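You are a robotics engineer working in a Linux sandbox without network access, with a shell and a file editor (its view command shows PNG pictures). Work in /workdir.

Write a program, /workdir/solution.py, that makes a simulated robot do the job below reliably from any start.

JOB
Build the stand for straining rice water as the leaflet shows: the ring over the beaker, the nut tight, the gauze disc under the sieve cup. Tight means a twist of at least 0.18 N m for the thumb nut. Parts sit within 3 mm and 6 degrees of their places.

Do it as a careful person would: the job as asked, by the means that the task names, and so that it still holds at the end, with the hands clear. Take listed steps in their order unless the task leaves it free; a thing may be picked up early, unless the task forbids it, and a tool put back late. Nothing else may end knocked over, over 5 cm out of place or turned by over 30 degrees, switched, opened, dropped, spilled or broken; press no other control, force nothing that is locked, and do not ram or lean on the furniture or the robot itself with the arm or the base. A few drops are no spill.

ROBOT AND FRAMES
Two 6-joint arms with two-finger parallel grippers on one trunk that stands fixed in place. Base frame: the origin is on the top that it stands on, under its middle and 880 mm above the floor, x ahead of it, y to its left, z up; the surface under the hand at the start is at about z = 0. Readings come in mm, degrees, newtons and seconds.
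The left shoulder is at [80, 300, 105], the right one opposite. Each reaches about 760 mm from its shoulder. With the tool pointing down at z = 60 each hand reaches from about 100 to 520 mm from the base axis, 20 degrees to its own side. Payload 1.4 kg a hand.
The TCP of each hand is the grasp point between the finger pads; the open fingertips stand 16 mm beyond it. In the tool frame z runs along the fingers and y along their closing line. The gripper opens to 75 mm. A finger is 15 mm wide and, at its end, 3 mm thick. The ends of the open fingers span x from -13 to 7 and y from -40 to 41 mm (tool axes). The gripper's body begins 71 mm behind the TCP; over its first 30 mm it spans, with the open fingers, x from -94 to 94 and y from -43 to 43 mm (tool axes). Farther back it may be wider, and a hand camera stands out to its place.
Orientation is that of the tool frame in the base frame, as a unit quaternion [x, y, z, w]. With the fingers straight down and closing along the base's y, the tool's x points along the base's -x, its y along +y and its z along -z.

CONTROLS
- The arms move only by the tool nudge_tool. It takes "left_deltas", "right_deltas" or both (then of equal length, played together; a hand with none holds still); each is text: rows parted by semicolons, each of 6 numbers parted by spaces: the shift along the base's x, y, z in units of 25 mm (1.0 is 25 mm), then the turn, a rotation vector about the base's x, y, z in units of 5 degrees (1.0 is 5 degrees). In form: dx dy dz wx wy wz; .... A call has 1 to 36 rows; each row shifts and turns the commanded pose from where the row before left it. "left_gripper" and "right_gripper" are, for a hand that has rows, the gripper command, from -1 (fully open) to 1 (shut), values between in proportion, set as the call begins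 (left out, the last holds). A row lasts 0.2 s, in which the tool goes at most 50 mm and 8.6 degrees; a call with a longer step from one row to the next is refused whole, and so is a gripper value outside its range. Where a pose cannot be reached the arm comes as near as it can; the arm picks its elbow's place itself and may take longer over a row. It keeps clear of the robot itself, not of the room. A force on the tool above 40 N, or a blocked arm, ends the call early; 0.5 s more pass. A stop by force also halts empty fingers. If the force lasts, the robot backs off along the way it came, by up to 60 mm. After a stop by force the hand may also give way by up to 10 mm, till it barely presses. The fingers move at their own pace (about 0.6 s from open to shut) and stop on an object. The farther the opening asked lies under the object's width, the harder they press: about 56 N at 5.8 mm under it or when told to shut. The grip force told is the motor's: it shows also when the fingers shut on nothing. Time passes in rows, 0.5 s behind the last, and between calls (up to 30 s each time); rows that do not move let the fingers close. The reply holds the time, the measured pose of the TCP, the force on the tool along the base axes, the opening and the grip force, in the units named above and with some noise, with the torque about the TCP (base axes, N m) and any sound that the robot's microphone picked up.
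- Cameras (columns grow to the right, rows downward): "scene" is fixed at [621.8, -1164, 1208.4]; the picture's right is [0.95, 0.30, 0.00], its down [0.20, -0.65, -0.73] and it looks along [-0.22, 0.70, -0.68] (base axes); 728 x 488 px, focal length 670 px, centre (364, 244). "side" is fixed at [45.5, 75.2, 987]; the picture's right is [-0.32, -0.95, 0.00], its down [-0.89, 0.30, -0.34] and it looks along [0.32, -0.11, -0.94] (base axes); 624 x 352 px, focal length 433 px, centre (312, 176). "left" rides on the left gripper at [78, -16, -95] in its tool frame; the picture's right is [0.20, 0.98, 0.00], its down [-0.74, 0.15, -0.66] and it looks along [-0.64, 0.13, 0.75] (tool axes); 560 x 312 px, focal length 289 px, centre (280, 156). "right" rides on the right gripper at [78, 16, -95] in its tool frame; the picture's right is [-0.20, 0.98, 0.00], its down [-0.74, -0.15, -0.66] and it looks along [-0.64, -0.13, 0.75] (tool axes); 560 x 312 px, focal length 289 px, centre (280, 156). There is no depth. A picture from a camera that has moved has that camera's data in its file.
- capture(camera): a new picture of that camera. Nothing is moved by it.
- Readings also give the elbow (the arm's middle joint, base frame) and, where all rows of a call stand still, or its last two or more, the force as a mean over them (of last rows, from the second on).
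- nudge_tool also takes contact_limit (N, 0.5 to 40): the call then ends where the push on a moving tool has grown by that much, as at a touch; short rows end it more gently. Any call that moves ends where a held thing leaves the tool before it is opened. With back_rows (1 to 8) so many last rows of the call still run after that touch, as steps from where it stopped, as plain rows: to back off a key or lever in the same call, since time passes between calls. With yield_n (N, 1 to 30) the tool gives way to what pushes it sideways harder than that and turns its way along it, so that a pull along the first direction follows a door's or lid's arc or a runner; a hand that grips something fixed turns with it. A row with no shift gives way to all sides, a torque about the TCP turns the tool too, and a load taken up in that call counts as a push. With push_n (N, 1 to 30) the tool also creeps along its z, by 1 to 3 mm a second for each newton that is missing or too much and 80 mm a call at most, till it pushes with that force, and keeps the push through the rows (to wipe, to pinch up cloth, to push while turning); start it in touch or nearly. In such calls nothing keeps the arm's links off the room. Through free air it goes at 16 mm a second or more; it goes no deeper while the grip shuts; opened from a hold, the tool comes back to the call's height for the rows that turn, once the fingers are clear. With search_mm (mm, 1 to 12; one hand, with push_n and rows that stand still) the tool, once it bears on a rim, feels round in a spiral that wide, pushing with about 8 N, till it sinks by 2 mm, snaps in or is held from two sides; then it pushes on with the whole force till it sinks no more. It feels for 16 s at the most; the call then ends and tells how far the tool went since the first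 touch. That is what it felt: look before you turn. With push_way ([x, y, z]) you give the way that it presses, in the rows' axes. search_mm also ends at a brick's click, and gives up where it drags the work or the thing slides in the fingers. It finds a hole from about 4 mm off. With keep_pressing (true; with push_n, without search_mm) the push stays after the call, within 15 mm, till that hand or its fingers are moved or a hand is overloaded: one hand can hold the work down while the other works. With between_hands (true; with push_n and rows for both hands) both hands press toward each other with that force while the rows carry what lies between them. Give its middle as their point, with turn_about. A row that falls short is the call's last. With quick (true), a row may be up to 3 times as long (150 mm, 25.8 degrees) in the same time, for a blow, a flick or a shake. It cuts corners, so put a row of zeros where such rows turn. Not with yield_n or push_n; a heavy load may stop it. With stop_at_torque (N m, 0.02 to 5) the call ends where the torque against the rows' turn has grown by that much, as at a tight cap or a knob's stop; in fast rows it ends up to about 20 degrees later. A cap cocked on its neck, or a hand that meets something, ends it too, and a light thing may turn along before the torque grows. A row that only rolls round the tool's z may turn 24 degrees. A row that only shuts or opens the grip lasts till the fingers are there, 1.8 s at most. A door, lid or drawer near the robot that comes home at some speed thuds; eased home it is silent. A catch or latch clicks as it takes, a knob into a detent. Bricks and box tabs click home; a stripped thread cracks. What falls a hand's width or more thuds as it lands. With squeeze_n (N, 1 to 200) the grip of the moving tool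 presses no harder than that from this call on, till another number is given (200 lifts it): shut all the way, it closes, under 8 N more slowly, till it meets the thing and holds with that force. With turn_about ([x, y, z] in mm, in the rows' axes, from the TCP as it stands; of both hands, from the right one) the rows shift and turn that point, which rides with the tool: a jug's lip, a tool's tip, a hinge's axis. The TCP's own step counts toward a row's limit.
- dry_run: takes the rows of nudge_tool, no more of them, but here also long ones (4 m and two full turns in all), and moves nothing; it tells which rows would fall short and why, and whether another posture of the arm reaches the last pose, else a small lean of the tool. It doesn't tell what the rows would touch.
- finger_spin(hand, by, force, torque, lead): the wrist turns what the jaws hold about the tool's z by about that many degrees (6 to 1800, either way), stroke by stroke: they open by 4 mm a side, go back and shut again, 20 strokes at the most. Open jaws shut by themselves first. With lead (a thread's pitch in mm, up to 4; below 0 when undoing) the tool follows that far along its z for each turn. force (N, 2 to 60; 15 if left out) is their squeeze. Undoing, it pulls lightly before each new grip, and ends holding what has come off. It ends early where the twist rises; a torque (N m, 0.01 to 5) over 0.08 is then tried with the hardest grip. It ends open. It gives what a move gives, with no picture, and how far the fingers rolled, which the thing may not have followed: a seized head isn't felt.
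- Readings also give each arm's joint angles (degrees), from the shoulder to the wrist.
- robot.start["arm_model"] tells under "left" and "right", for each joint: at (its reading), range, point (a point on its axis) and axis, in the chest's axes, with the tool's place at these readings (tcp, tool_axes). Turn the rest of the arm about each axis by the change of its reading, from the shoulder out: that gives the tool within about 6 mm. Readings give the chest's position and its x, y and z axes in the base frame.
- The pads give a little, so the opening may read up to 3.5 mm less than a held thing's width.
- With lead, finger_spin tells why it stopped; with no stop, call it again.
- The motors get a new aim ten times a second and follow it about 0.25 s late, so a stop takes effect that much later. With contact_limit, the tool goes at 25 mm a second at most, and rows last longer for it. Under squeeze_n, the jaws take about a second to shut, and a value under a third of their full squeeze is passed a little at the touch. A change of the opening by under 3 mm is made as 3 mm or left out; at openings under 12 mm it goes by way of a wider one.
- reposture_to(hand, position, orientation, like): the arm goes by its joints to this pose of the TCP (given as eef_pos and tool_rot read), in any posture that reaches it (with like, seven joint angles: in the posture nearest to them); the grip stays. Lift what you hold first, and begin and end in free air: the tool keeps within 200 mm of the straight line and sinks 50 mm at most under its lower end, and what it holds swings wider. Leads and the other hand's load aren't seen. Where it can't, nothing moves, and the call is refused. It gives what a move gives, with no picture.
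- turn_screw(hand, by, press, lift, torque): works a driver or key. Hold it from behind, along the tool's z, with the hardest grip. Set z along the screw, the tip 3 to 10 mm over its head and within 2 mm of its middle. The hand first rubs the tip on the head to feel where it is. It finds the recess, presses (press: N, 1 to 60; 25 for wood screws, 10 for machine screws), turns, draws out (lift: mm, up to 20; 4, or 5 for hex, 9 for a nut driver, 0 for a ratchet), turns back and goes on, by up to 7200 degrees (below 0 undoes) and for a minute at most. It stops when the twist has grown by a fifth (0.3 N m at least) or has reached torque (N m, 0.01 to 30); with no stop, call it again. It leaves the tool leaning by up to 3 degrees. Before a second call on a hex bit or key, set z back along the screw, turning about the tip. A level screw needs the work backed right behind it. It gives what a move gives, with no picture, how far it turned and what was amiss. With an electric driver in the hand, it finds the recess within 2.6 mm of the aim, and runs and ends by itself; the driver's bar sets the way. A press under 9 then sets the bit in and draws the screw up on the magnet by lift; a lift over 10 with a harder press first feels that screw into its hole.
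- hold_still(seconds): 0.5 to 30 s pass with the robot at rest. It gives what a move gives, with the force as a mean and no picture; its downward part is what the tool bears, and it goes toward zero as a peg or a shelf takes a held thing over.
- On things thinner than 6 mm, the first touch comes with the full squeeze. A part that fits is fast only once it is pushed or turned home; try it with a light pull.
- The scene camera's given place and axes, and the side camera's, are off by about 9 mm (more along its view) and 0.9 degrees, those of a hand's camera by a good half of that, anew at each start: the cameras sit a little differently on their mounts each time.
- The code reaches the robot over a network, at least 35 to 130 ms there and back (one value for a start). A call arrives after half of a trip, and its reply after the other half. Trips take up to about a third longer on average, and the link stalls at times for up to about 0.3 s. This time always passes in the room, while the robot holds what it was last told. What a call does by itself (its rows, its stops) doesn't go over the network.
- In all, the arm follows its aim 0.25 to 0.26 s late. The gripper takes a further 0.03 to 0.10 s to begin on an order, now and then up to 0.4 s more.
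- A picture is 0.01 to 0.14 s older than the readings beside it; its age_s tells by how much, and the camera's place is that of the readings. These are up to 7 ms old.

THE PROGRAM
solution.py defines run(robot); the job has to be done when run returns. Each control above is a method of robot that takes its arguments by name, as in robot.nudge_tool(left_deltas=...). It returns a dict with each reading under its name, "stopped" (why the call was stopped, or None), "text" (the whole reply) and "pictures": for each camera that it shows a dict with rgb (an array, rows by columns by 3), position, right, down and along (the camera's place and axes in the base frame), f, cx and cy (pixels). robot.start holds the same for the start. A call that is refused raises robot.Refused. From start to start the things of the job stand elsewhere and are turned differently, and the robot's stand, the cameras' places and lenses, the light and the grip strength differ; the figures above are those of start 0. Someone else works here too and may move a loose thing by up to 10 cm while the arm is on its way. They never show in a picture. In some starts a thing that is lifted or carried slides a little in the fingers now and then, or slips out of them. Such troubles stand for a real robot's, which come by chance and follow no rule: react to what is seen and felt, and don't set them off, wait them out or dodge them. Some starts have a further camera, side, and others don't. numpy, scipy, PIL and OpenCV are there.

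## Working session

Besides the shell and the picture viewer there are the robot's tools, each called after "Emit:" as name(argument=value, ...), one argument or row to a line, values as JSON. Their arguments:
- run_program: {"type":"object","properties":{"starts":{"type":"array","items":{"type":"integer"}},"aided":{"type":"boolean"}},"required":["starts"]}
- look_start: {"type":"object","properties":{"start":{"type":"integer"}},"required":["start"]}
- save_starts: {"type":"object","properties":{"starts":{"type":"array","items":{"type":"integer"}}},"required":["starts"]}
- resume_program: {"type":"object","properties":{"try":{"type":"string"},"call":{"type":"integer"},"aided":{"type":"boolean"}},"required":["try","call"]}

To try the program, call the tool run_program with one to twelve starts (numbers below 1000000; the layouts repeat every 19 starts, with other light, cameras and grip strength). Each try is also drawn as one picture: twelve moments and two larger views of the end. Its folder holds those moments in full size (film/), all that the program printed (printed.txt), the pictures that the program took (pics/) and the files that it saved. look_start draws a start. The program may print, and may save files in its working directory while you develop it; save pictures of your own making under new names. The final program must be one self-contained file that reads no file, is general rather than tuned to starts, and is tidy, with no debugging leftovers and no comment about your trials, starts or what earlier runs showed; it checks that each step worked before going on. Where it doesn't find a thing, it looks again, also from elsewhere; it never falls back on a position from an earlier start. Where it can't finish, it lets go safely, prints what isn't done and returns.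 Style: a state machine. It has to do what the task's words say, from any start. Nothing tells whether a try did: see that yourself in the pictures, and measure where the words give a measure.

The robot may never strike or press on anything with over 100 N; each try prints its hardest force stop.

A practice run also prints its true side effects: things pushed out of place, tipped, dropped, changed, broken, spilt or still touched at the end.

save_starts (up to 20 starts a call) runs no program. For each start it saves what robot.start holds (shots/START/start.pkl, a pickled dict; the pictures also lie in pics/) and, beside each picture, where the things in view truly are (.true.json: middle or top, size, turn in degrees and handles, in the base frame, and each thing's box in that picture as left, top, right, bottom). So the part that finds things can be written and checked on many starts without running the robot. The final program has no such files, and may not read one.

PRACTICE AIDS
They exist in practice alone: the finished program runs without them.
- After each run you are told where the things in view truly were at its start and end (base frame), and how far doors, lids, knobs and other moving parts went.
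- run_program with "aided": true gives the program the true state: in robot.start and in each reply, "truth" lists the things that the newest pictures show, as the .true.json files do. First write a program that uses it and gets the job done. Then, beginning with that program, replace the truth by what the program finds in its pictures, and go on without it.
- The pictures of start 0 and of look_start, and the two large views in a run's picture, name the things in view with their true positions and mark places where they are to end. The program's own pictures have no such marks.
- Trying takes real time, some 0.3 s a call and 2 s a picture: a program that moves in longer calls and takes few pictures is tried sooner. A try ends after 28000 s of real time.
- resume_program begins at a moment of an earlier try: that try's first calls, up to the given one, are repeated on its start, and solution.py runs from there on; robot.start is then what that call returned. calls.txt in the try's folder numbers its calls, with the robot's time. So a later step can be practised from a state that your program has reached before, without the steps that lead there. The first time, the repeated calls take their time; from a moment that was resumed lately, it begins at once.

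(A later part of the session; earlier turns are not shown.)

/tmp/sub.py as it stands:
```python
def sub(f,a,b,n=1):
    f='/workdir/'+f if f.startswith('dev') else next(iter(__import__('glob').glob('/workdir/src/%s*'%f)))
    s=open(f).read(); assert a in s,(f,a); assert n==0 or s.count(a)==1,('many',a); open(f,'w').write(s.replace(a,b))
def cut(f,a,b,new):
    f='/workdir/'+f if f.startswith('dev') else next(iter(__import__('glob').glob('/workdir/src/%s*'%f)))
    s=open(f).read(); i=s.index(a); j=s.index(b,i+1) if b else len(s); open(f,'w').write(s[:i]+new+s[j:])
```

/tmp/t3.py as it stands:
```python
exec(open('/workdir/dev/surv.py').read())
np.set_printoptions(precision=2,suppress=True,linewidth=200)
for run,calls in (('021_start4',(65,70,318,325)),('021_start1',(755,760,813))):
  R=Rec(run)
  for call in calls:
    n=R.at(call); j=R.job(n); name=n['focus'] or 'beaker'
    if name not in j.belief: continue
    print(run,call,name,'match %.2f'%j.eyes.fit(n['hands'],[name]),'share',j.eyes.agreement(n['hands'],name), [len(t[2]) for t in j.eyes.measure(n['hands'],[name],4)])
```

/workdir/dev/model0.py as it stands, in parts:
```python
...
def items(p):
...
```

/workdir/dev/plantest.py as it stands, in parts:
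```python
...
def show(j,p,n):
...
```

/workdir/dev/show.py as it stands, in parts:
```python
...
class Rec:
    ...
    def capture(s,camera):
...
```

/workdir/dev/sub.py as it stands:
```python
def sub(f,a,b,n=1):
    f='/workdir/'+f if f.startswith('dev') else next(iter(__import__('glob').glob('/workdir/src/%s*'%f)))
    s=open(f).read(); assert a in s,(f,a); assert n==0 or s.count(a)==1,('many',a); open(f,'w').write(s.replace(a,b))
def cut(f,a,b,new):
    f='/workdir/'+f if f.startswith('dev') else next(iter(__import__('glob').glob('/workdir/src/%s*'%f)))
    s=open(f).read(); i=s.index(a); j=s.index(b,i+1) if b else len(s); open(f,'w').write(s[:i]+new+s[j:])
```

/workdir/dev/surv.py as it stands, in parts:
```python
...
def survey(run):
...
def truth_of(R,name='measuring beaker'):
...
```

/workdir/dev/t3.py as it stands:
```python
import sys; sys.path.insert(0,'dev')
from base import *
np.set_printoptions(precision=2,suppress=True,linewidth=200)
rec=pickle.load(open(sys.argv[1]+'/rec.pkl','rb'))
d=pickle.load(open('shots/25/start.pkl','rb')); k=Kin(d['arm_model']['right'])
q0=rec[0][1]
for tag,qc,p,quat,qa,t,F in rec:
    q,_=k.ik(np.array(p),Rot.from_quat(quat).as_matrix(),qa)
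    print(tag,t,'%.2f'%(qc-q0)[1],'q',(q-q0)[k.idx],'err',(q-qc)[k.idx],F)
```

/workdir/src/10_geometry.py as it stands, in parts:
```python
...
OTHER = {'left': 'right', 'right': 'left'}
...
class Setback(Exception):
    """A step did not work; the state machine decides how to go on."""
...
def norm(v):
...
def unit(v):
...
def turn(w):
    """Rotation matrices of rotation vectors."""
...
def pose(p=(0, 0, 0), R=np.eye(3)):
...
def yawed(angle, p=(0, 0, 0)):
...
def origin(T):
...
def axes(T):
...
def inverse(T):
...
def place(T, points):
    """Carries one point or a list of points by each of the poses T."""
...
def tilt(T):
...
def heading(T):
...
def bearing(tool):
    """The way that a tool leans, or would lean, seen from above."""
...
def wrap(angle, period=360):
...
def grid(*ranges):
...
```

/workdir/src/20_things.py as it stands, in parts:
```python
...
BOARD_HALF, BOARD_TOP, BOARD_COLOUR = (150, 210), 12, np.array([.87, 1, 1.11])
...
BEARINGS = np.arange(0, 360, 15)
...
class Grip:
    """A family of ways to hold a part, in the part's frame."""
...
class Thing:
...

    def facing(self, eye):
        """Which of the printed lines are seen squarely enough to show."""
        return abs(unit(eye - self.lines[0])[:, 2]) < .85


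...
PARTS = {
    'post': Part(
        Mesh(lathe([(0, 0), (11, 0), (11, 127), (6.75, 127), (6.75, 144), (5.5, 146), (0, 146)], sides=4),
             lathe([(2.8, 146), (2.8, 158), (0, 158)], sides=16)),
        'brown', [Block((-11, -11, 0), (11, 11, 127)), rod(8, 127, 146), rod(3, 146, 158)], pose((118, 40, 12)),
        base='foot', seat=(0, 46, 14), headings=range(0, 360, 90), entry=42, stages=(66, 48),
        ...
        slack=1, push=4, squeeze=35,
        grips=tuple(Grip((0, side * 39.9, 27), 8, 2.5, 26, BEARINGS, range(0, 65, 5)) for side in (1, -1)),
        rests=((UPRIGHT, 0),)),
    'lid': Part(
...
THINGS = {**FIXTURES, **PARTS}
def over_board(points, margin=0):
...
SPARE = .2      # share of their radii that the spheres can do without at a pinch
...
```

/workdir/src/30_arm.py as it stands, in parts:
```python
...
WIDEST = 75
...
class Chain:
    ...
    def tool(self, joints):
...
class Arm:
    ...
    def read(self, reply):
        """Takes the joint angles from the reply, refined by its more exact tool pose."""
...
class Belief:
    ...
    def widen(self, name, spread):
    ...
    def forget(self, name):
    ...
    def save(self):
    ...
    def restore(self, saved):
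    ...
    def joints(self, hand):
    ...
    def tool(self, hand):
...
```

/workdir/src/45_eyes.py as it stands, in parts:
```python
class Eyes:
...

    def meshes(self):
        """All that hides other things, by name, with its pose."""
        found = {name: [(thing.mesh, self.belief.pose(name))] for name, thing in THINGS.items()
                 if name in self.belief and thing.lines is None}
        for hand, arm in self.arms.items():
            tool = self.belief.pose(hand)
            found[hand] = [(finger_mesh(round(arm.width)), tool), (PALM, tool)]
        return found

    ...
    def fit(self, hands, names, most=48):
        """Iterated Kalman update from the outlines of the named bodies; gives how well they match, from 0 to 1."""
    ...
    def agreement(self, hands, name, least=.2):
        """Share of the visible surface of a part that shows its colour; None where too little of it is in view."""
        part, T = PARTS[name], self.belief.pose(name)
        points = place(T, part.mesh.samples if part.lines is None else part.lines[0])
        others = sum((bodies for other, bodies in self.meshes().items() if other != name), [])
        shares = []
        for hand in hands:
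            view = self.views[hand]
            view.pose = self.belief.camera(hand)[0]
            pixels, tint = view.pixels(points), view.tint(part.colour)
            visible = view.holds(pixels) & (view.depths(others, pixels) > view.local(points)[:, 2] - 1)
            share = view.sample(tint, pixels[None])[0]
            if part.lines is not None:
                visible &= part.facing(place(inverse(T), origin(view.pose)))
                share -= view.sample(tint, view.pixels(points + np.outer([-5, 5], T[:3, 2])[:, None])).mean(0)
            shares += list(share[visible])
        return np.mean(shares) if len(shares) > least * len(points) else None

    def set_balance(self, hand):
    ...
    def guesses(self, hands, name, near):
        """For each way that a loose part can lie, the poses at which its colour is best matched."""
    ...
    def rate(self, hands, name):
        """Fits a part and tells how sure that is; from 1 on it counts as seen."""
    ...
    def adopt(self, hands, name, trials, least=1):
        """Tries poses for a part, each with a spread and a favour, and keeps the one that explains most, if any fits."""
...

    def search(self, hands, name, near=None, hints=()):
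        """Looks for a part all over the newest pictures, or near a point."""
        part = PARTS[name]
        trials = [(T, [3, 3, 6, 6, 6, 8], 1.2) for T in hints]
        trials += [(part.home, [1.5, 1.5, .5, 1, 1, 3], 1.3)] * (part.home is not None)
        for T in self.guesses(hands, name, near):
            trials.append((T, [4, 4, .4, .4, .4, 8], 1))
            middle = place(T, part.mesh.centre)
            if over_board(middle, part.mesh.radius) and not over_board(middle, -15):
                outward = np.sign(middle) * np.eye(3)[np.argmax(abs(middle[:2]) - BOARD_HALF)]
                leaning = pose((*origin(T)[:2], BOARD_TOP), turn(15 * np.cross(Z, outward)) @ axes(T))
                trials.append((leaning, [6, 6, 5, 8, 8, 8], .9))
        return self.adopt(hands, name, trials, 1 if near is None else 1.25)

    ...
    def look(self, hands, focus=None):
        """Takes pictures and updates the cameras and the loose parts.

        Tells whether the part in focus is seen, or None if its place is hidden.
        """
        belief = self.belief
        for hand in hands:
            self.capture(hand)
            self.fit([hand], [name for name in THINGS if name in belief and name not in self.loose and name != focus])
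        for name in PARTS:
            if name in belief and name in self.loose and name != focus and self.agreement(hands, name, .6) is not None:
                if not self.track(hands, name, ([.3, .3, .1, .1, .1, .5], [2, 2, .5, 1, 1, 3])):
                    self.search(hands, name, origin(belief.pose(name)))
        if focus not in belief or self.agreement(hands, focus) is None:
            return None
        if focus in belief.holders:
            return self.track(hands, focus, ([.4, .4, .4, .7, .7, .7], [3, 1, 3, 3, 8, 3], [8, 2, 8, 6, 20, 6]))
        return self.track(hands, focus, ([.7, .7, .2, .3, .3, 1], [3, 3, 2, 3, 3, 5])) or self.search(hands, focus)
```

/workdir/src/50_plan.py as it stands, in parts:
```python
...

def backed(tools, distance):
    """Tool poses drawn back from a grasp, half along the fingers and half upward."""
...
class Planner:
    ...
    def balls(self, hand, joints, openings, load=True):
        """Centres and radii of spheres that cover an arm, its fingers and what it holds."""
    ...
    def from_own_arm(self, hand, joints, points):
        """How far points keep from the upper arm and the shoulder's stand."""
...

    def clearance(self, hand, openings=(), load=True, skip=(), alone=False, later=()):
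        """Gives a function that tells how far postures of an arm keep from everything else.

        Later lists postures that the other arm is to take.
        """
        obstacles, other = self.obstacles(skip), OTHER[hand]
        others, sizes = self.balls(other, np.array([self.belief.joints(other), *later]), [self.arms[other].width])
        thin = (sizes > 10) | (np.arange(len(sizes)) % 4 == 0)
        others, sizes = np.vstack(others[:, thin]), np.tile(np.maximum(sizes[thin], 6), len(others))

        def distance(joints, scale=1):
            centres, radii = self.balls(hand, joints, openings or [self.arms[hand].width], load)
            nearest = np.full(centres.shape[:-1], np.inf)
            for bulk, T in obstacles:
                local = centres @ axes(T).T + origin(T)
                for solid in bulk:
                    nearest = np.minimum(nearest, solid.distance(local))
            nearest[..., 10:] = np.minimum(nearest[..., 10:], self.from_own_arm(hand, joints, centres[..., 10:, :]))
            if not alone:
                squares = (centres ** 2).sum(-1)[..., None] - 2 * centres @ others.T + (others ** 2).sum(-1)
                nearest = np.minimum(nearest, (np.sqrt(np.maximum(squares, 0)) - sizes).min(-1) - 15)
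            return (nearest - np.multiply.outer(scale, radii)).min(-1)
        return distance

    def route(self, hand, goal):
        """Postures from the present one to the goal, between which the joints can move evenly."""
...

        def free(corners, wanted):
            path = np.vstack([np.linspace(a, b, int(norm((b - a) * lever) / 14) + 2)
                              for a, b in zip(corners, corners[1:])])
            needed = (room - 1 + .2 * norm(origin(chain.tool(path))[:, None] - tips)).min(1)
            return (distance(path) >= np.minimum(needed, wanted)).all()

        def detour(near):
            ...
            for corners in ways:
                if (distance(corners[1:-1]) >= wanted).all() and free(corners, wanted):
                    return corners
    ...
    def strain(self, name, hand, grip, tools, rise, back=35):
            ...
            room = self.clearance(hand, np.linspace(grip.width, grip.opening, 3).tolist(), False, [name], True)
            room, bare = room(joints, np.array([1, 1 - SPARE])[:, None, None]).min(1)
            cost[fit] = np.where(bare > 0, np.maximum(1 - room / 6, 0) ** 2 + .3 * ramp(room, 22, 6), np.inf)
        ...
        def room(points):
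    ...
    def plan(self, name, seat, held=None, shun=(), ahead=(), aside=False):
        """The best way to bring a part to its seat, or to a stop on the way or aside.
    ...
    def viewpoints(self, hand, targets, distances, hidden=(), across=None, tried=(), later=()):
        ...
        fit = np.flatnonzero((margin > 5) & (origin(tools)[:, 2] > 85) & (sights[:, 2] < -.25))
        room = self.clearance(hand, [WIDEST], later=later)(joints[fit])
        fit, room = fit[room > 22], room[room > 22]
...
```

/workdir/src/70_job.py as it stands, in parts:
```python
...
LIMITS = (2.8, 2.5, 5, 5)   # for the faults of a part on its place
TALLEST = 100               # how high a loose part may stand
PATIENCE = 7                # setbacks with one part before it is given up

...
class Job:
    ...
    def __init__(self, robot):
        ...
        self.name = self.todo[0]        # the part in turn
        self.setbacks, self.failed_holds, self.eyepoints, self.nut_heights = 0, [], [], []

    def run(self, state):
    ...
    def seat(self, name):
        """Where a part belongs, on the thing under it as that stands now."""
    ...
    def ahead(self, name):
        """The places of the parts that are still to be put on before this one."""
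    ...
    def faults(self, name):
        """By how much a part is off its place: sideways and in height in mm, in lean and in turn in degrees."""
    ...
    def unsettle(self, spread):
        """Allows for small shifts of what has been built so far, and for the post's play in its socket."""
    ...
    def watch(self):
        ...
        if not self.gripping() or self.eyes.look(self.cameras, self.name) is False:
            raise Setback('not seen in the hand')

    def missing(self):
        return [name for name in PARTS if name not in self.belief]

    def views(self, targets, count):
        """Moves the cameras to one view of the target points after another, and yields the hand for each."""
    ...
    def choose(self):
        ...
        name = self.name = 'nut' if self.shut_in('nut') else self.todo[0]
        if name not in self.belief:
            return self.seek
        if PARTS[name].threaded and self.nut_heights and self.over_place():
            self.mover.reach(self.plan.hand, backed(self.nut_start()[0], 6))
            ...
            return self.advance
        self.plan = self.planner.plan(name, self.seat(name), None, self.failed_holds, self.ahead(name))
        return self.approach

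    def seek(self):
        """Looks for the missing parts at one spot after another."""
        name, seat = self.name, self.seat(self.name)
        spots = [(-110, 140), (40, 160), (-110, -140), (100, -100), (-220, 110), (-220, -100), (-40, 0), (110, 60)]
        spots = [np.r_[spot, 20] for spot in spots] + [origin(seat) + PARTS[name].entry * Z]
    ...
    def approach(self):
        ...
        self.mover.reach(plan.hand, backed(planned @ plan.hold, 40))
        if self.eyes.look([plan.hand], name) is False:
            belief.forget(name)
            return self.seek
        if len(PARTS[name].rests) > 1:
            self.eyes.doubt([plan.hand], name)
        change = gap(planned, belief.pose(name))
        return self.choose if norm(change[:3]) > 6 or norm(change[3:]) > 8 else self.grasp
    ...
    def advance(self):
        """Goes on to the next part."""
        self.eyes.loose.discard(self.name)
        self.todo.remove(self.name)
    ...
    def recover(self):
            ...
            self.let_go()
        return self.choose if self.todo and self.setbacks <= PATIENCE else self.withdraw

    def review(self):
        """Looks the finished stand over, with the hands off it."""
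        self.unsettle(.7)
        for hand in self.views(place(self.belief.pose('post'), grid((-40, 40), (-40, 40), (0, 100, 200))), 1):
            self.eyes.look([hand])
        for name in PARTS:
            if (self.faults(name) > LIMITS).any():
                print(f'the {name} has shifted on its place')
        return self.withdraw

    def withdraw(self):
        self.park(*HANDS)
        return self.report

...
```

View /workdir/v/a.png

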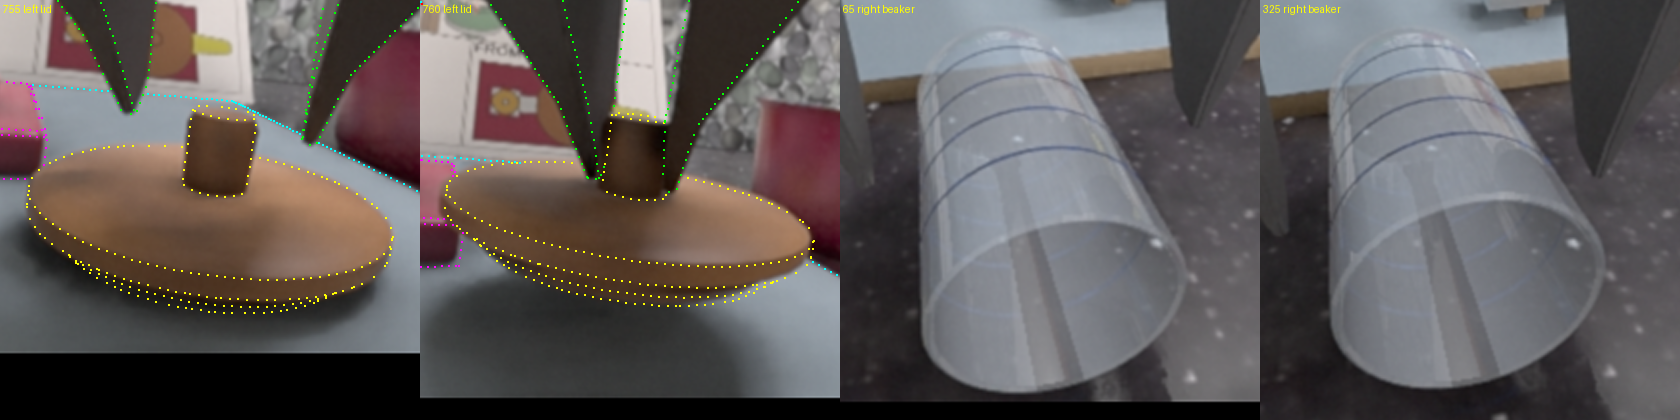

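```bash
cd /workdir && python3 - <<'E'
exec(open('/workdir/dev/sub.py').read())
# ---- eyes
sub('45','''    def meshes(self):
        """All that hides other things, by name, with its pose."""
        found = {name: [(thing.mesh, self.belief.pose(name))] for name, thing in THINGS.items()
                 if name in self.belief and thing.lines is None}
''','''    def meshes(self, clear=False):
        """All that hides other things, by name, with its pose; if asked, also what only veils them."""
        found = {name: [(thing.mesh, self.belief.pose(name))] for name, thing in THINGS.items()
                 if name in self.belief and (clear or thing.lines is None)}
''')
sub('45',"others = sum((bodies for other, bodies in self.meshes().items() if other != name), [])","others = sum((bodies for other, bodies in self.meshes(True).items() if other != name), [])")
sub('45',"""                visible &= part.facing(place(inverse(T), origin(view.pose)))
""","""                visible &= part.facing(place(inverse(T), origin(view.pose)), 0)
""")
sub('20','''    def facing(self, eye):
        """Which of the printed lines are seen squarely enough to show."""
        return abs(unit(eye - self.lines[0])[:, 2]) < .85
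''','''    def facing(self, eye, outward=-1):
        """Which of the printed lines are seen squarely enough to show, and face the eye by at least so much."""
        sights = unit(eye - self.lines[0])
        return (abs(sights[:, 2]) < .85) & ((sights * unit(self.lines[0] * [1, 1, 0])).sum(1) >= outward)
''')
cut('45','    def search(self','',"""    def search(self, hands, name, near=None, hints=(), least=1):
        \"\"\"Looks for a part all over the newest pictures, or near a point; the first of the hints is favoured.\"\"\"
        part = PARTS[name]
        trials = [(T, [3, 3, 6, 6, 6, 8], 1.05 if i else 1.2) for i, T in enumerate(hints)]
        trials += [(part.home, [1.5, 1.5, .5, 1, 1, 3], 1.3)] * (part.home is not None)
        for T in self.guesses(hands, name, near):
            trials.append((T, [4, 4, .4, .4, .4, 8], 1))
            middle = place(T, part.mesh.centre)
            if over_board(middle, part.mesh.radius) and not over_board(middle, -15):
                outward = np.sign(middle) * np.eye(3)[np.argmax(abs(middle[:2]) - BOARD_HALF)]
                leaning = pose((*origin(T)[:2], BOARD_TOP), turn(15 * np.cross(Z, outward)) @ axes(T))
                trials.append((leaning, [6, 6, 5, 8, 8, 8], .9))
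        return self.adopt(hands, name, trials, least)

    def doubt(self, hands, name):
        \"\"\"Tries whether a part is better explained by lying or being turned in another way.\"\"\"
        before, T, pointed = self.belief.save(), self.belief.pose(name), len(PARTS[name].headings) == 1
        self.search(hands, name, origin(T), T @ yawed(BEARINGS if pointed else [0]), 1.25)
        change = inverse(T) @ self.belief.pose(name)
        if tilt(change) < 25 and not (pointed and abs(heading(change)) > 8):
            self.belief.restore(before)

    def track(self, hands, name, spreads):
        \"\"\"Follows a known part, trying ever wider spreads; the belief changes only where it is seen.\"\"\"
        belief, top = self.belief, .75
        before = best = belief.save()
        for spread in spreads:
            belief.restore(before)
            belief.widen(name, spread)
            rating = self.rate(hands, name)
            if rating > top:
                top, best = rating * 1.15, belief.save()
            if rating > 1.3:
                break
        belief.restore(best)
        return best is not before

    def register(self, hand):
        \"\"\"Fits a camera to all that stands free; where that goes badly, it tries with more doubt of the arm.\"\"\"
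        belief = self.belief
        names = [name for name in THINGS if name in belief and name not in belief.holders]
        before = belief.save()
        match = self.fit([hand], names)
        if match < .4:
            first = belief.save()
            belief.restore(before)
            belief.widen((hand, 'offset'), [.7, .5, .7, 1, 1, 1])
            if self.fit([hand], names, 60) < max(match + .1, .33):
                belief.restore(first)

    def look(self, hands, focus=None):
        \"\"\"Takes pictures and updates the cameras and the parts.

        Tells whether the part in focus is seen, or None if its place is hidden.
        \"\"\"
        belief = self.belief
        free = [name for name in PARTS if name in belief and name in self.loose and name not in belief.holders]
        for name in free:
            belief.widen(name, [.2, .2, .05, .05, .05, .3])
        for hand in hands:
            self.capture(hand)
            self.register(hand)
        for name in free:
            share = self.agreement(hands, name, .6 if PARTS[name].lines is None else .35)
            if name != focus and share is not None and share < .1:
                self.search(hands, name, origin(belief.pose(name)), least=1.4)
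        if focus not in belief or self.agreement(hands, focus) is None:
            return None
        if focus in belief.holders:
            return self.track(hands, focus, ([.4, .4, .4, .7, .7, .7], [3, 1, 3, 3, 8, 3], [8, 2, 8, 6, 20, 6]))
        return self.track(hands, focus, ([.7, .7, .2, .3, .3, 1], [3, 3, 2, 3, 3, 5])) or self.search(hands, focus)
""")
sub('45',"""        return np.mean(shares) if len(shares) > least * len(points) else None
""","""        return np.mean(shares) if len(shares) > least * len(points) / (1 if part.lines is None else 2) else None
""")
sub('45',"self.agreement(hands, name, .6 if PARTS[name].lines is None else .35)","self.agreement(hands, name, .6)")
# ---- planner
cut('50','    def clearance(','    def route(','''    def clearance(self, hand, openings=(), load=True, skip=(), alone=False, later=()):
        """Gives a function that tells how far postures of an arm keep from each of the other things.

        Later lists postures that the other arm is to take.
        """
        obstacles, other = self.obstacles(skip), OTHER[hand]
        others, sizes = self.balls(other, np.array([self.belief.joints(other), *later]), [self.arms[other].width])
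        thin = (sizes > 10) | (np.arange(len(sizes)) % 4 == 0)
        others, sizes = np.vstack(others[:, thin]), np.tile(np.maximum(sizes[thin], 6), len(others))

        def distances(joints, scale=1):
            centres, radii = self.balls(hand, joints, openings or [self.arms[hand].width], load)
            gaps = [self.from_own_arm(hand, joints, centres) + np.where(np.arange(len(radii)) < LIMB_BALLS, 999, 0)]
            for bulk, T in obstacles:
                local = centres @ axes(T).T + origin(T)
                gaps += [solid.distance(local) for solid in bulk]
            if not alone:
                squares = (centres ** 2).sum(-1)[..., None] - 2 * centres @ others.T + (others ** 2).sum(-1)
                gaps.append((np.sqrt(np.maximum(squares, 0)) - sizes).min(-1) - 15)
            return np.stack([(each - np.multiply.outer(scale, radii)).min(-1) for each in gaps], -1)
        return distances

''')
sub('50',"""def backed(tools""","""LIMB_BALLS = 10     # so many of an arm's spheres lie on its upper arm and forearm


def backed(tools""")
sub('50',"""            needed = (room - 1 + .2 * norm(origin(chain.tool(path))[:, None] - tips)).min(1)
            return (distance(path) >= np.minimum(needed, wanted)).all()
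""","""            return clear(path, wanted)
""")
sub('50',"""        def free(corners, wanted):
""","""        def clear(postures, wanted):
            needed = (room - 1 + .2 * norm(origin(chain.tool(postures))[:, None] - tips)[..., None]).min(1)
            return (distance(postures) >= np.minimum(needed, wanted)).all()

        def free(corners, wanted):
""")
sub('50',"""            path = np.vstack([np.linspace(a, b, int(norm((b - a) * lever) / 14) + 2)
                              for a, b in zip(corners, corners[1:])])
            return clear(path, wanted)
""","""            return clear(np.vstack([np.linspace(a, b, int(norm((b - a) * lever) / 14) + 2)
                                    for a, b in zip(corners, corners[1:])]), wanted)
""")
sub('50',"if (distance(corners[1:-1]) >= wanted).all() and free(corners, wanted):","if clear(corners, wanted) and free(corners, wanted):")
sub('50',"room, bare = room(joints, np.array([1, 1 - SPARE])[:, None, None]).min(1)","room, bare = room(joints, np.array([1, 1 - SPARE])[:, None, None]).min((1, 3))")
sub('50',"room = self.clearance(hand, [WIDEST], later=later)(joints[fit])","room = self.clearance(hand, [WIDEST], later=later)(joints[fit]).min(-1)")
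# ---- job
sub('70',"""            raise Setback('not seen in the hand')
""","""            raise Setback('not seen in the hand')
        if len(PARTS[self.name].headings) == 4:     # the pads turn a square part square to themselves
            held = self.belief.values[self.name]
            self.belief.values[self.name] = held @ yawed(wrap(bearing(inverse(held)), 90))
""")
sub('70',"""        if self.eyes.look([plan.hand], name) is False:
            belief.forget(name)
            return self.seek
        if len(PARTS[name].rests) > 1:
            self.eyes.doubt([plan.hand], name)
""","""        if self.eyes.look([plan.hand], name) is False:
            belief.forget(name)
            return self.choose
        self.eyes.doubt([plan.hand], name)
""")
sub('70',"""        if name not in self.belief:
            return self.seek
        if PARTS""","""        self.setbacks += .25
        if self.setbacks > PATIENCE:
            return self.withdraw
        if name not in self.belief:
            return self.seek
        if PARTS""")
sub('70',"""        self.plan = self.planner.plan(name, self.seat(name), None, self.failed_holds, self.ahead(name))
        return self.approach
""","""        try:
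            self.plan = self.planner.plan(name, self.seat(name), None, self.failed_holds, self.ahead(name))
        except Setback:
            self.belief.forget(name)
            raise
        return self.approach
""")
sub('70',"PATIENCE = 7                # setbacks with one part before it is given up","PATIENCE = 10               # setbacks with one part before it is given up")
sub('70',"return self.choose if self.todo and self.setbacks <= PATIENCE else self.withdraw","return self.choose if self.todo else self.withdraw")
cut('70','    def review(self','    def withdraw','''    def review(self):
        """Looks the finished stand over with the hands off it, and has the cup and lid put right if they have shifted."""
        self.unsettle(.7)
        for hand in self.views(place(self.belief.pose('post'), grid((-40, 40), (-140, 20), (0, 100, 200))), 1):
            self.eyes.look([hand])
            self.eyes.doubt([hand], 'cup')
        self.todo = [name for name in PARTS if (self.faults(name) > LIMITS).any()]
        if self.todo and self.todo[0] in ('cup', 'lid') and self.reworks < 2:
            self.todo, self.reworks = ['cup', 'lid'], self.reworks + 1
            return self.choose
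        return self.withdraw

''')
sub('70',"""        self.setbacks, self.failed_holds, self.eyepoints, self.nut_heights = 0, [], [], []
""","""        self.setbacks, self.reworks, self.failed_holds, self.eyepoints, self.nut_heights = 0, 0, [], [], []
""")
sub('70',"self.eyes.loose.discard(self.name)","self.eyes.loose.discard(self.name)")
sub('20',"""        grips=tuple(Grip((0, side * 39.9, 27), 8, 2.5, 26, BEARINGS, range(0, 65, 5)) for side in (1, -1)),
""","""        grips=(*[Grip((0, side * 39.9, 27), 8, 2.5, 26, BEARINGS, range(0, 65, 5)) for side in (1, -1)],
               Grip((-66, 0, 28), 8, 21, 44, (180,), range(0, 45, 5), 4)),
""")
E
grep -n "def obstacles" -A 9 src/50*; python3 build.py; python3 /tmp/t3.py; python3 dev/show.py 021_start18 redo 7 49l 58 >/dev/null
```

```text
86:    def obstacles(self, skip=()):
87-        solids = [([solid], T) for solid, T in SURROUNDINGS] + [([rod(45, 0, 900)], self.belief.values['base'])]
88-        if 'top' not in skip:
89-            solids.append(([Block((-999, -999, -99), (999, 999, 0)),
90-                            Block((-290, -290, -99), (190, 290, self.unknown))], pose()))
91-        solids += [(thing.bulk, self.belief.pose(name)) for name, thing in THINGS.items()
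92-                   if name in self.belief and name not in self.belief.holders and name not in skip]
93-        return [(bulk, inverse(T)) for bulk, T in solids]
94-
95-    def clearance(self, hand, openings=(), load=True, skip=(), alone=False, later=()):
2183 lines
021_start4 65 beaker match 0.24 share 0.4455686 [159, 172]
021_start4 318 beaker match 0.27 share 0.55005217 [151, 175]
021_start4 325 beaker match 0.21 share 0.3473968 [170, 159]
021_start1 755 lid match 0.36 share 0.84883785 [186]
021_start1 760 lid match 0.31 share 0.6885844 [185]
021_start1 813 lid match 0.30 share 0.67913127 [187]
```

View /workdir/v/a.png

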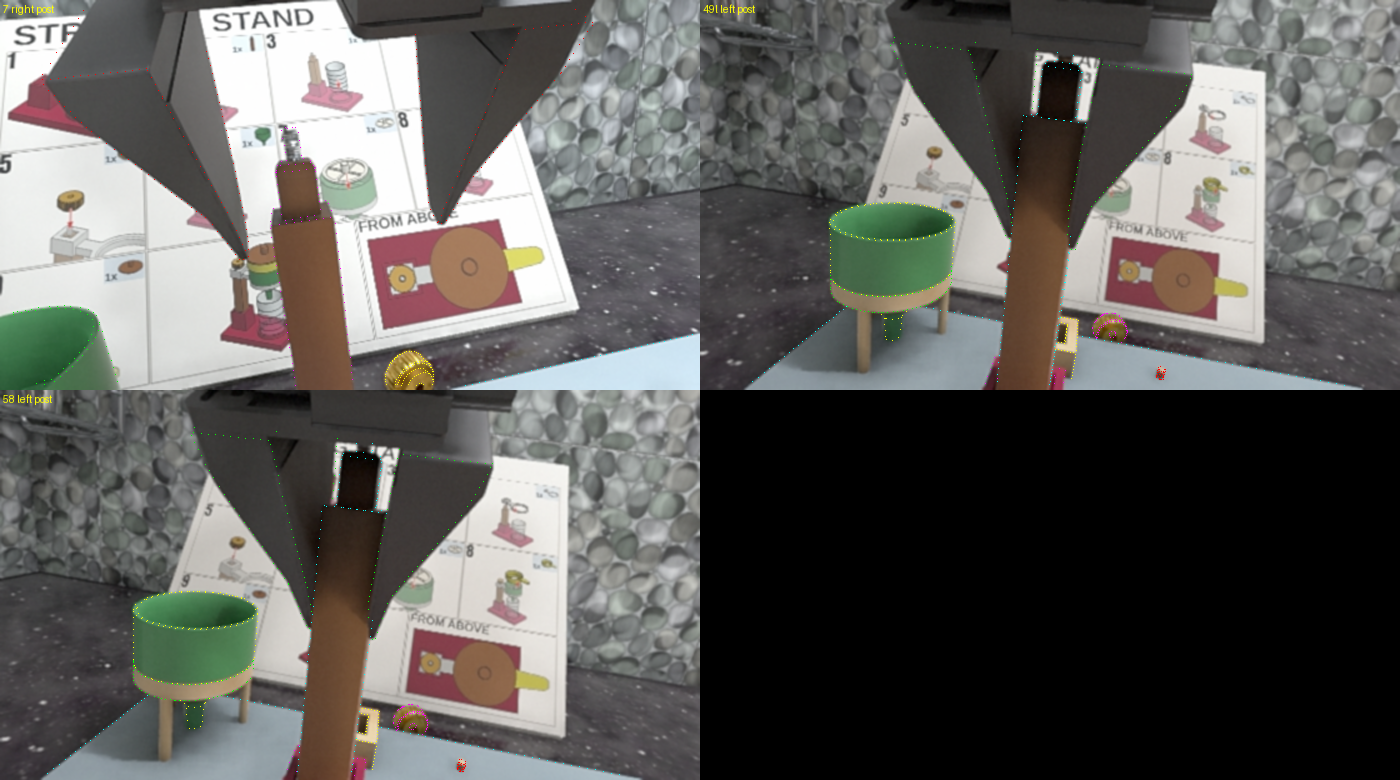

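```bash
cd /workdir && cat > dev/survall.py <<'E'
exec(open('/workdir/dev/surv.py').read())
np.set_printoptions(precision=0,suppress=True,linewidth=200)
TN={'post': 'square post', 'cone': 'filter cone', 'lid': 'sieve lid', 'nut': 'thumb nut', 'disc': 'gauze disc', 'ring': 'ring arm', 'cup': 'sieve cup', 'beaker': 'measuring beaker'}
for run in sum((sorted(glob.glob('/workdir/runs/%s_*'%a)) for a in sys.argv[1:]),[]):
    R,j=survey(run); out=[]
    for n in PARTS:
        try: t=truth_of(R,TN[n])
        except KeyError: continue
        if n not in j.belief: out.append(n+' missing'); continue
        e=place(j.belief.pose(n),PARTS[n].mesh.centre)-t
        if norm(e)>4: out.append('%s %s'%(n,e))
    print(os.path.basename(run),out)
E
python3 dev/survall.py 019 020 > /tmp/a.txt & python3 dev/survall.py 021; wait; cat /tmp/a.txt; python3 build.py from=021_start1:859
```

```text
021_start1 []
021_start18 ['cup [-11.  19.   0.]']
021_start2 ['lid missing']
021_start4 ['beaker missing', 'cup [-22.  22.  -0.]']
019_start0 []
019_start1 []
019_start2 []
019_start5 ['beaker missing']
020_start1 []
020_start15 ['beaker missing', 'cup [-33.  19.   0.]']
020_start18 ['cup [-11.  19.   0.]']
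020_start4 ['beaker missing', 'cup [-21.  22.  -0.]']
resume /workdir/runs/021_start1 859 review
2185 lines
```

Emit:
resume_program(
  try="021_start1",
  call=859,
  aided=true,
)

```text
start 1: the program ran to its end; ended at 1664 s after 61 calls; force stops 0; side effects: none; picture: runs/022_start1/film.png
truly, at the start (base frame, mm): square post middle [503.0, 35.0, 91.0], turned -90.0 degrees; measuring beaker middle [260.0, 171.0, 55.0], turned 144.0 degrees; ring arm middle [285.0, -5.0, 30.0], turned -90.0 degrees; filter cone middle [490.0, 150.0, 60.0], turned -90.0 degrees; gauze disc middle [360.0, 173.0, 21.0], turned -50.0 degrees; sieve cup middle [415.0, -157.0, 29.0], turned 0.0 degrees; sieve lid middle [255.0, -144.0, 28.0], turned 18.0 degrees; thumb nut middle [527.0, -127.0, 20.0], turned 135.0 degrees; saucepan middle [353.0, -321.0, 42.0], turned -175.0 degrees; kitchen scale middle [290.0, 315.0, 9.0], turned -88.0 degrees; kitchen scale tare button middle [206.0, 257.0, 19.0], slid to -0.0 (shut 0.0, open 2.0); plastic jar middle [455.0, 488.0, 309.0], turned -90.0 degrees; steel bowl middle [325.0, -565.0, 26.0], turned -90.0 degrees; stand foot middle [405.0, -5.0, 40.0], turned -90.0 degrees; strainer parts board middle [385.0, -5.0, 35.0], turned -90.0 degrees; jar lid middle [455.0, 488.0, 372.0], turned -90.0 degrees
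truly, at the end (base frame, mm): square post middle [406.0, 40.0, 105.0], turned -91.0 degrees; measuring beaker middle [405.0, -32.0, 69.0], turned 135.0 degrees; ring arm middle [405.0, -10.0, 162.0], turned -91.0 degrees; filter cone middle [405.0, -33.0, 152.0], turned -117.0 degrees; gauze disc middle [405.0, -34.0, 174.0], turned -61.0 degrees; sieve cup middle [334.0, -60.0, 33.0], turned -20.0 degrees; sieve lid middle [112.0, -33.0, 43.0], turned -93.0 degrees; thumb nut middle [407.0, 40.0, 181.0], turned 138.0 degrees; kitchen scale tare button middle [206.0, 257.0, 19.0], slid to -0.0 (shut 0.0, open 2.0); kitchen scale middle [290.0, 315.0, 9.0], turned -88.0 degrees; stand foot middle [405.0, -5.0, 40.0], turned -91.0 degrees; strainer parts board middle [385.0, -5.0, 35.0], turned -90.0 degrees; plastic jar middle [455.0, 488.0, 309.0], turned -90.0 degrees; saucepan middle [353.0, -321.0, 42.0], turned -175.0 degrees; jar lid middle [455.0, 488.0, 372.0], turned -90.0 degrees; strainer leaflet middle [679.0, -43.0, 133.0], turned -92.0 degrees
truly, parts that move: kitchen scale tare button slides from 0 (shut) to 2 (open) mm: -0 at the start, -0 to -0 on the way, -0 at the end; top drawer unit drawer slides from 0 (shut) to 475 (open) mm: 0 at the start, 0 to 0 on the way, 0 at the end
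cup: no free way for the right arm
cup: no free way for the right arm
cup: no free way for the right arm
cup: no free way for the right arm
cup: no free way for the right arm
cup: no free way for the right arm
cup: no free way for the right arm
cup: no free way for the right arm
cup: no free way for the right arm
cup: no free way for the right arm
cup: no free way for the right arm
cup: no free way for the right arm
Not done: cup, lid
calls 62 pictures 27 cpu 187
```

```bash
cd /workdir && ./L 022_start1 0 40 170 | grep -v "trim\|jaws" | head -40; python3 dev/tr.py 022_start1 'sieve lid' | head -8
```

```text
 0 == review ['lid'] t=0.0
 0 route r 2 to [-90 -98 222] [37 -1 85 72 87 -6]
 3 look r None None | fix=0.47
 3 search cup True [20.4 -30.7 185.8 0.6 1 -132.6] TRUE [4 -48 203] t1 y-133.0 err [1.4 0.7 -0.5] t1 | cup=0.34(1.0) cup=0.30(0.9) cup=0.32(1.0) cup=0.55(1.7) cup=0.43(1.
 3 route r 2 to [-160 -292 202] [-2 -27 107 81 83 -21]
 5 route l 2 to [-57 97 227] [35 11 70 77 79 -25]
 8 look l None None | fix=0.46
 8 search cup True [19.8 -32.3 186 0.7 0.3 -133.5] TRUE [4 -48 203] t1 y-133.0 err [0.4 -0.5 -0.3] t1 | cup=0.35(1.1) cup=0.34(1.0) cup=0.40(1.2) cup=0.49(1.5) cup=0.52(1
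 8 == choose ['lid'] t=1432.5
 8 plan right pitch 35 bearing 47 > 60 STOP [-80 130 12 0 0 -120]
 8 == approach ['cup'] t=1432.5
 8 route l 2 to [-177 308 202] [-2 -27 107 81 83 -21]
 10 route r 2 to [-37 -93 258] [30 2 77 67 81 -12]
 13 look r cup True at [19.7 -31.2 186.2 0.9 0.7 -133] TRUE [4 -48 203] t1 y-133.0 err [0.5 0.4 -0.1] t1 | fix=0.61 cup=0.53(1.6)
 13 search cup True [20.1 -30.3 185.9 0.9 2 -133] TRUE [4 -48 203] t1 y-133.0 err [0.9 1 -0.6] t2 | cup=0.39(1.2) cup=0.33(1.0) cup=0.31(0.9) cup=0.27(0.8) cup=0.25(0.8) 
 13 == grasp ['cup'] t=1445.4
 17 line r off [-0.7 0.8 -1.8 -0.3 0.2 0] F [3.3 0.4 0.9] w 44.0
 18 look r cup True at [19.6 -31.1 186.1 0.8 0.9 -133.2] TRUE [4 -48 203] t1 y-133.0 err [0.4 0.5 -0.2] t1 | fix=0.52 cup=0.45(1.4)
 19 line r off [0.4 0.1 1.3 0 -0.1 -0.2] F [3 0.5 1.7] w 44.0
 21 == lift ['cup'] t=1457.7
 22 line r off [-2.4 -1.3 -3.6 -0.5 0.8 0.1] F [-2.4 -1 -3.1] w 20.2
 23 look r cup True misfit [98.4 -161.1 202.3 2.2 -0.7 -12.5] slip [-0.2 0.8 2.6 -0.7 -2.2 -0.6] TRUE [2 -49 232] t1 y-133.0 err [1.2 1 -1.6] t2 | fix=0.45 cup=0.29(0.9) 
 23 == carry ['cup'] t=1459.9
 23 plan right pitch 33 bearing 47 > 74 STOP [-80 130 12 0 0 -105]
 23 == recover ['cup'] t=1459.9
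 24 look r cup True misfit [99.5 -159.6 203 2.4 -0.6 -27.4] slip [0 -0.1 0.2 0.1 0.1 0] TRUE [2 -49 233] t1 y-133.0 err [2.2 2.4 -1.9] t2 | fix=0.26 fix=0.47 cup=0.34(1.0
 24 == lift ['cup'] t=1459.9
 25 line r off [-2 -0.6 -4.2 -0.5 0.8 0.1] F [-2.5 -2.1 -3] w 20.2
 26 look r cup True misfit [96.4 -161.1 201 1.5 0.3 -27.4] slip [-0.1 -0.1 0.2 0.1 0.1 0] TRUE [-1 -50 231] t2 y-133.0 err [2.5 2.2 -1.4] t1 | fix=0.48 cup=0.34(1.0) cup=
 26 == carry ['cup'] t=1475.1
 26 plan right pitch 33 bearing 47 > 74 STOP [-80 130 12 0 0 -105]
 26 == recover ['cup'] t=1475.1
 27 look r cup True misfit [96.3 -160.9 202.5 1.4 0.2 -27.4] slip [0.1 0 -0.1 0 0.2 0] TRUE [-1 -50 232] t2 y-133.0 err [2.3 2.4 -0.9] t1 | fix=0.35 fix=0.48 cup=0.34(1.0
 27 == lift ['cup'] t=1475.1
 28 line r off [-1.9 -0.7 -3.6 -0.4 0.8 0] F [-2.1 -0.7 -3.9] w 20.2
 29 look r cup True misfit [93.6 -162.2 202 0.5 1.1 -27.5] slip [0.3 0 -0.1 0 0.3 0] TRUE [-3 -51 232] t3 y-133.0 err [1.9 2.2 -1] t1 | fix=0.50 cup=0.36(1.1) cup=0.34(1.
 29 == carry ['cup'] t=1490.4
 29 plan right pitch 33 bearing 47 > 74 STOP [-80 130 12 0 0 -105]
 29 == recover ['cup'] t=1490.4
 30 look r cup True misfit [94.1 -161.4 203.1 0.4 1 -27.5] slip [0.2 0 0 0.1 0.2 0] TRUE [-3 -51 233] t4 y-133.0 err [2.4 3.1 -0.9] t1 | fix=0.32 fix=0.50 cup=0.37(1.1) c
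0..0 [255.0, -144.0, 28.0] 0 18.0
0..1 [404.0, -38.0, 229.0] 1 17.0
21..22 [402.0, -39.0, 257.0] 1 17.0
23..24 [402.0, -38.0, 259.0] 1 17.0
24..25 [400.0, -40.0, 256.0] 2 17.0
26..27 [400.0, -39.0, 257.0] 2 17.0
27..28 [399.0, -40.0, 257.0] 3 17.0
28..29 [398.0, -40.0, 256.0] 3 17.0
```

```bash
cd /workdir && python3 - <<'E'
exec(open('/workdir/dev/sub.py').read())
sub('20',"""        grips=(*[Grip((0, side * 39.9, 27), 8, 2.5, 26, BEARINGS, range(0, 65, 5)) for side in (1, -1)],
               Grip((-66, 0, 28), 8, 21, 44, (180,), range(0, 45, 5), 4)),
""","""        grips=tuple(Grip((0, side * 39.9, 27), 8, 2.5, 26, BEARINGS, range(0, 65, 5)) for side in (1, -1)),
""")
sub('70',"""        if self.todo and self.todo[0] in ('cup', 'lid') and self.reworks < 2:
            self.todo, self.reworks = ['cup', 'lid'], self.reworks + 1
            return self.choose
""","")
sub('70',"Looks the finished stand over with the hands off it, and has the cup and lid put right if they have shifted.","Looks the finished stand over with the hands off it; what has shifted counts as not done.")
sub('70',"self.setbacks, self.reworks, self.failed_holds, self.eyepoints, self.nut_heights = 0, 0, [], [], []","self.setbacks, self.failed_holds, self.eyepoints, self.nut_heights = 0, [], [], []")
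E
python3 build.py
```

```text
2179 lines
```

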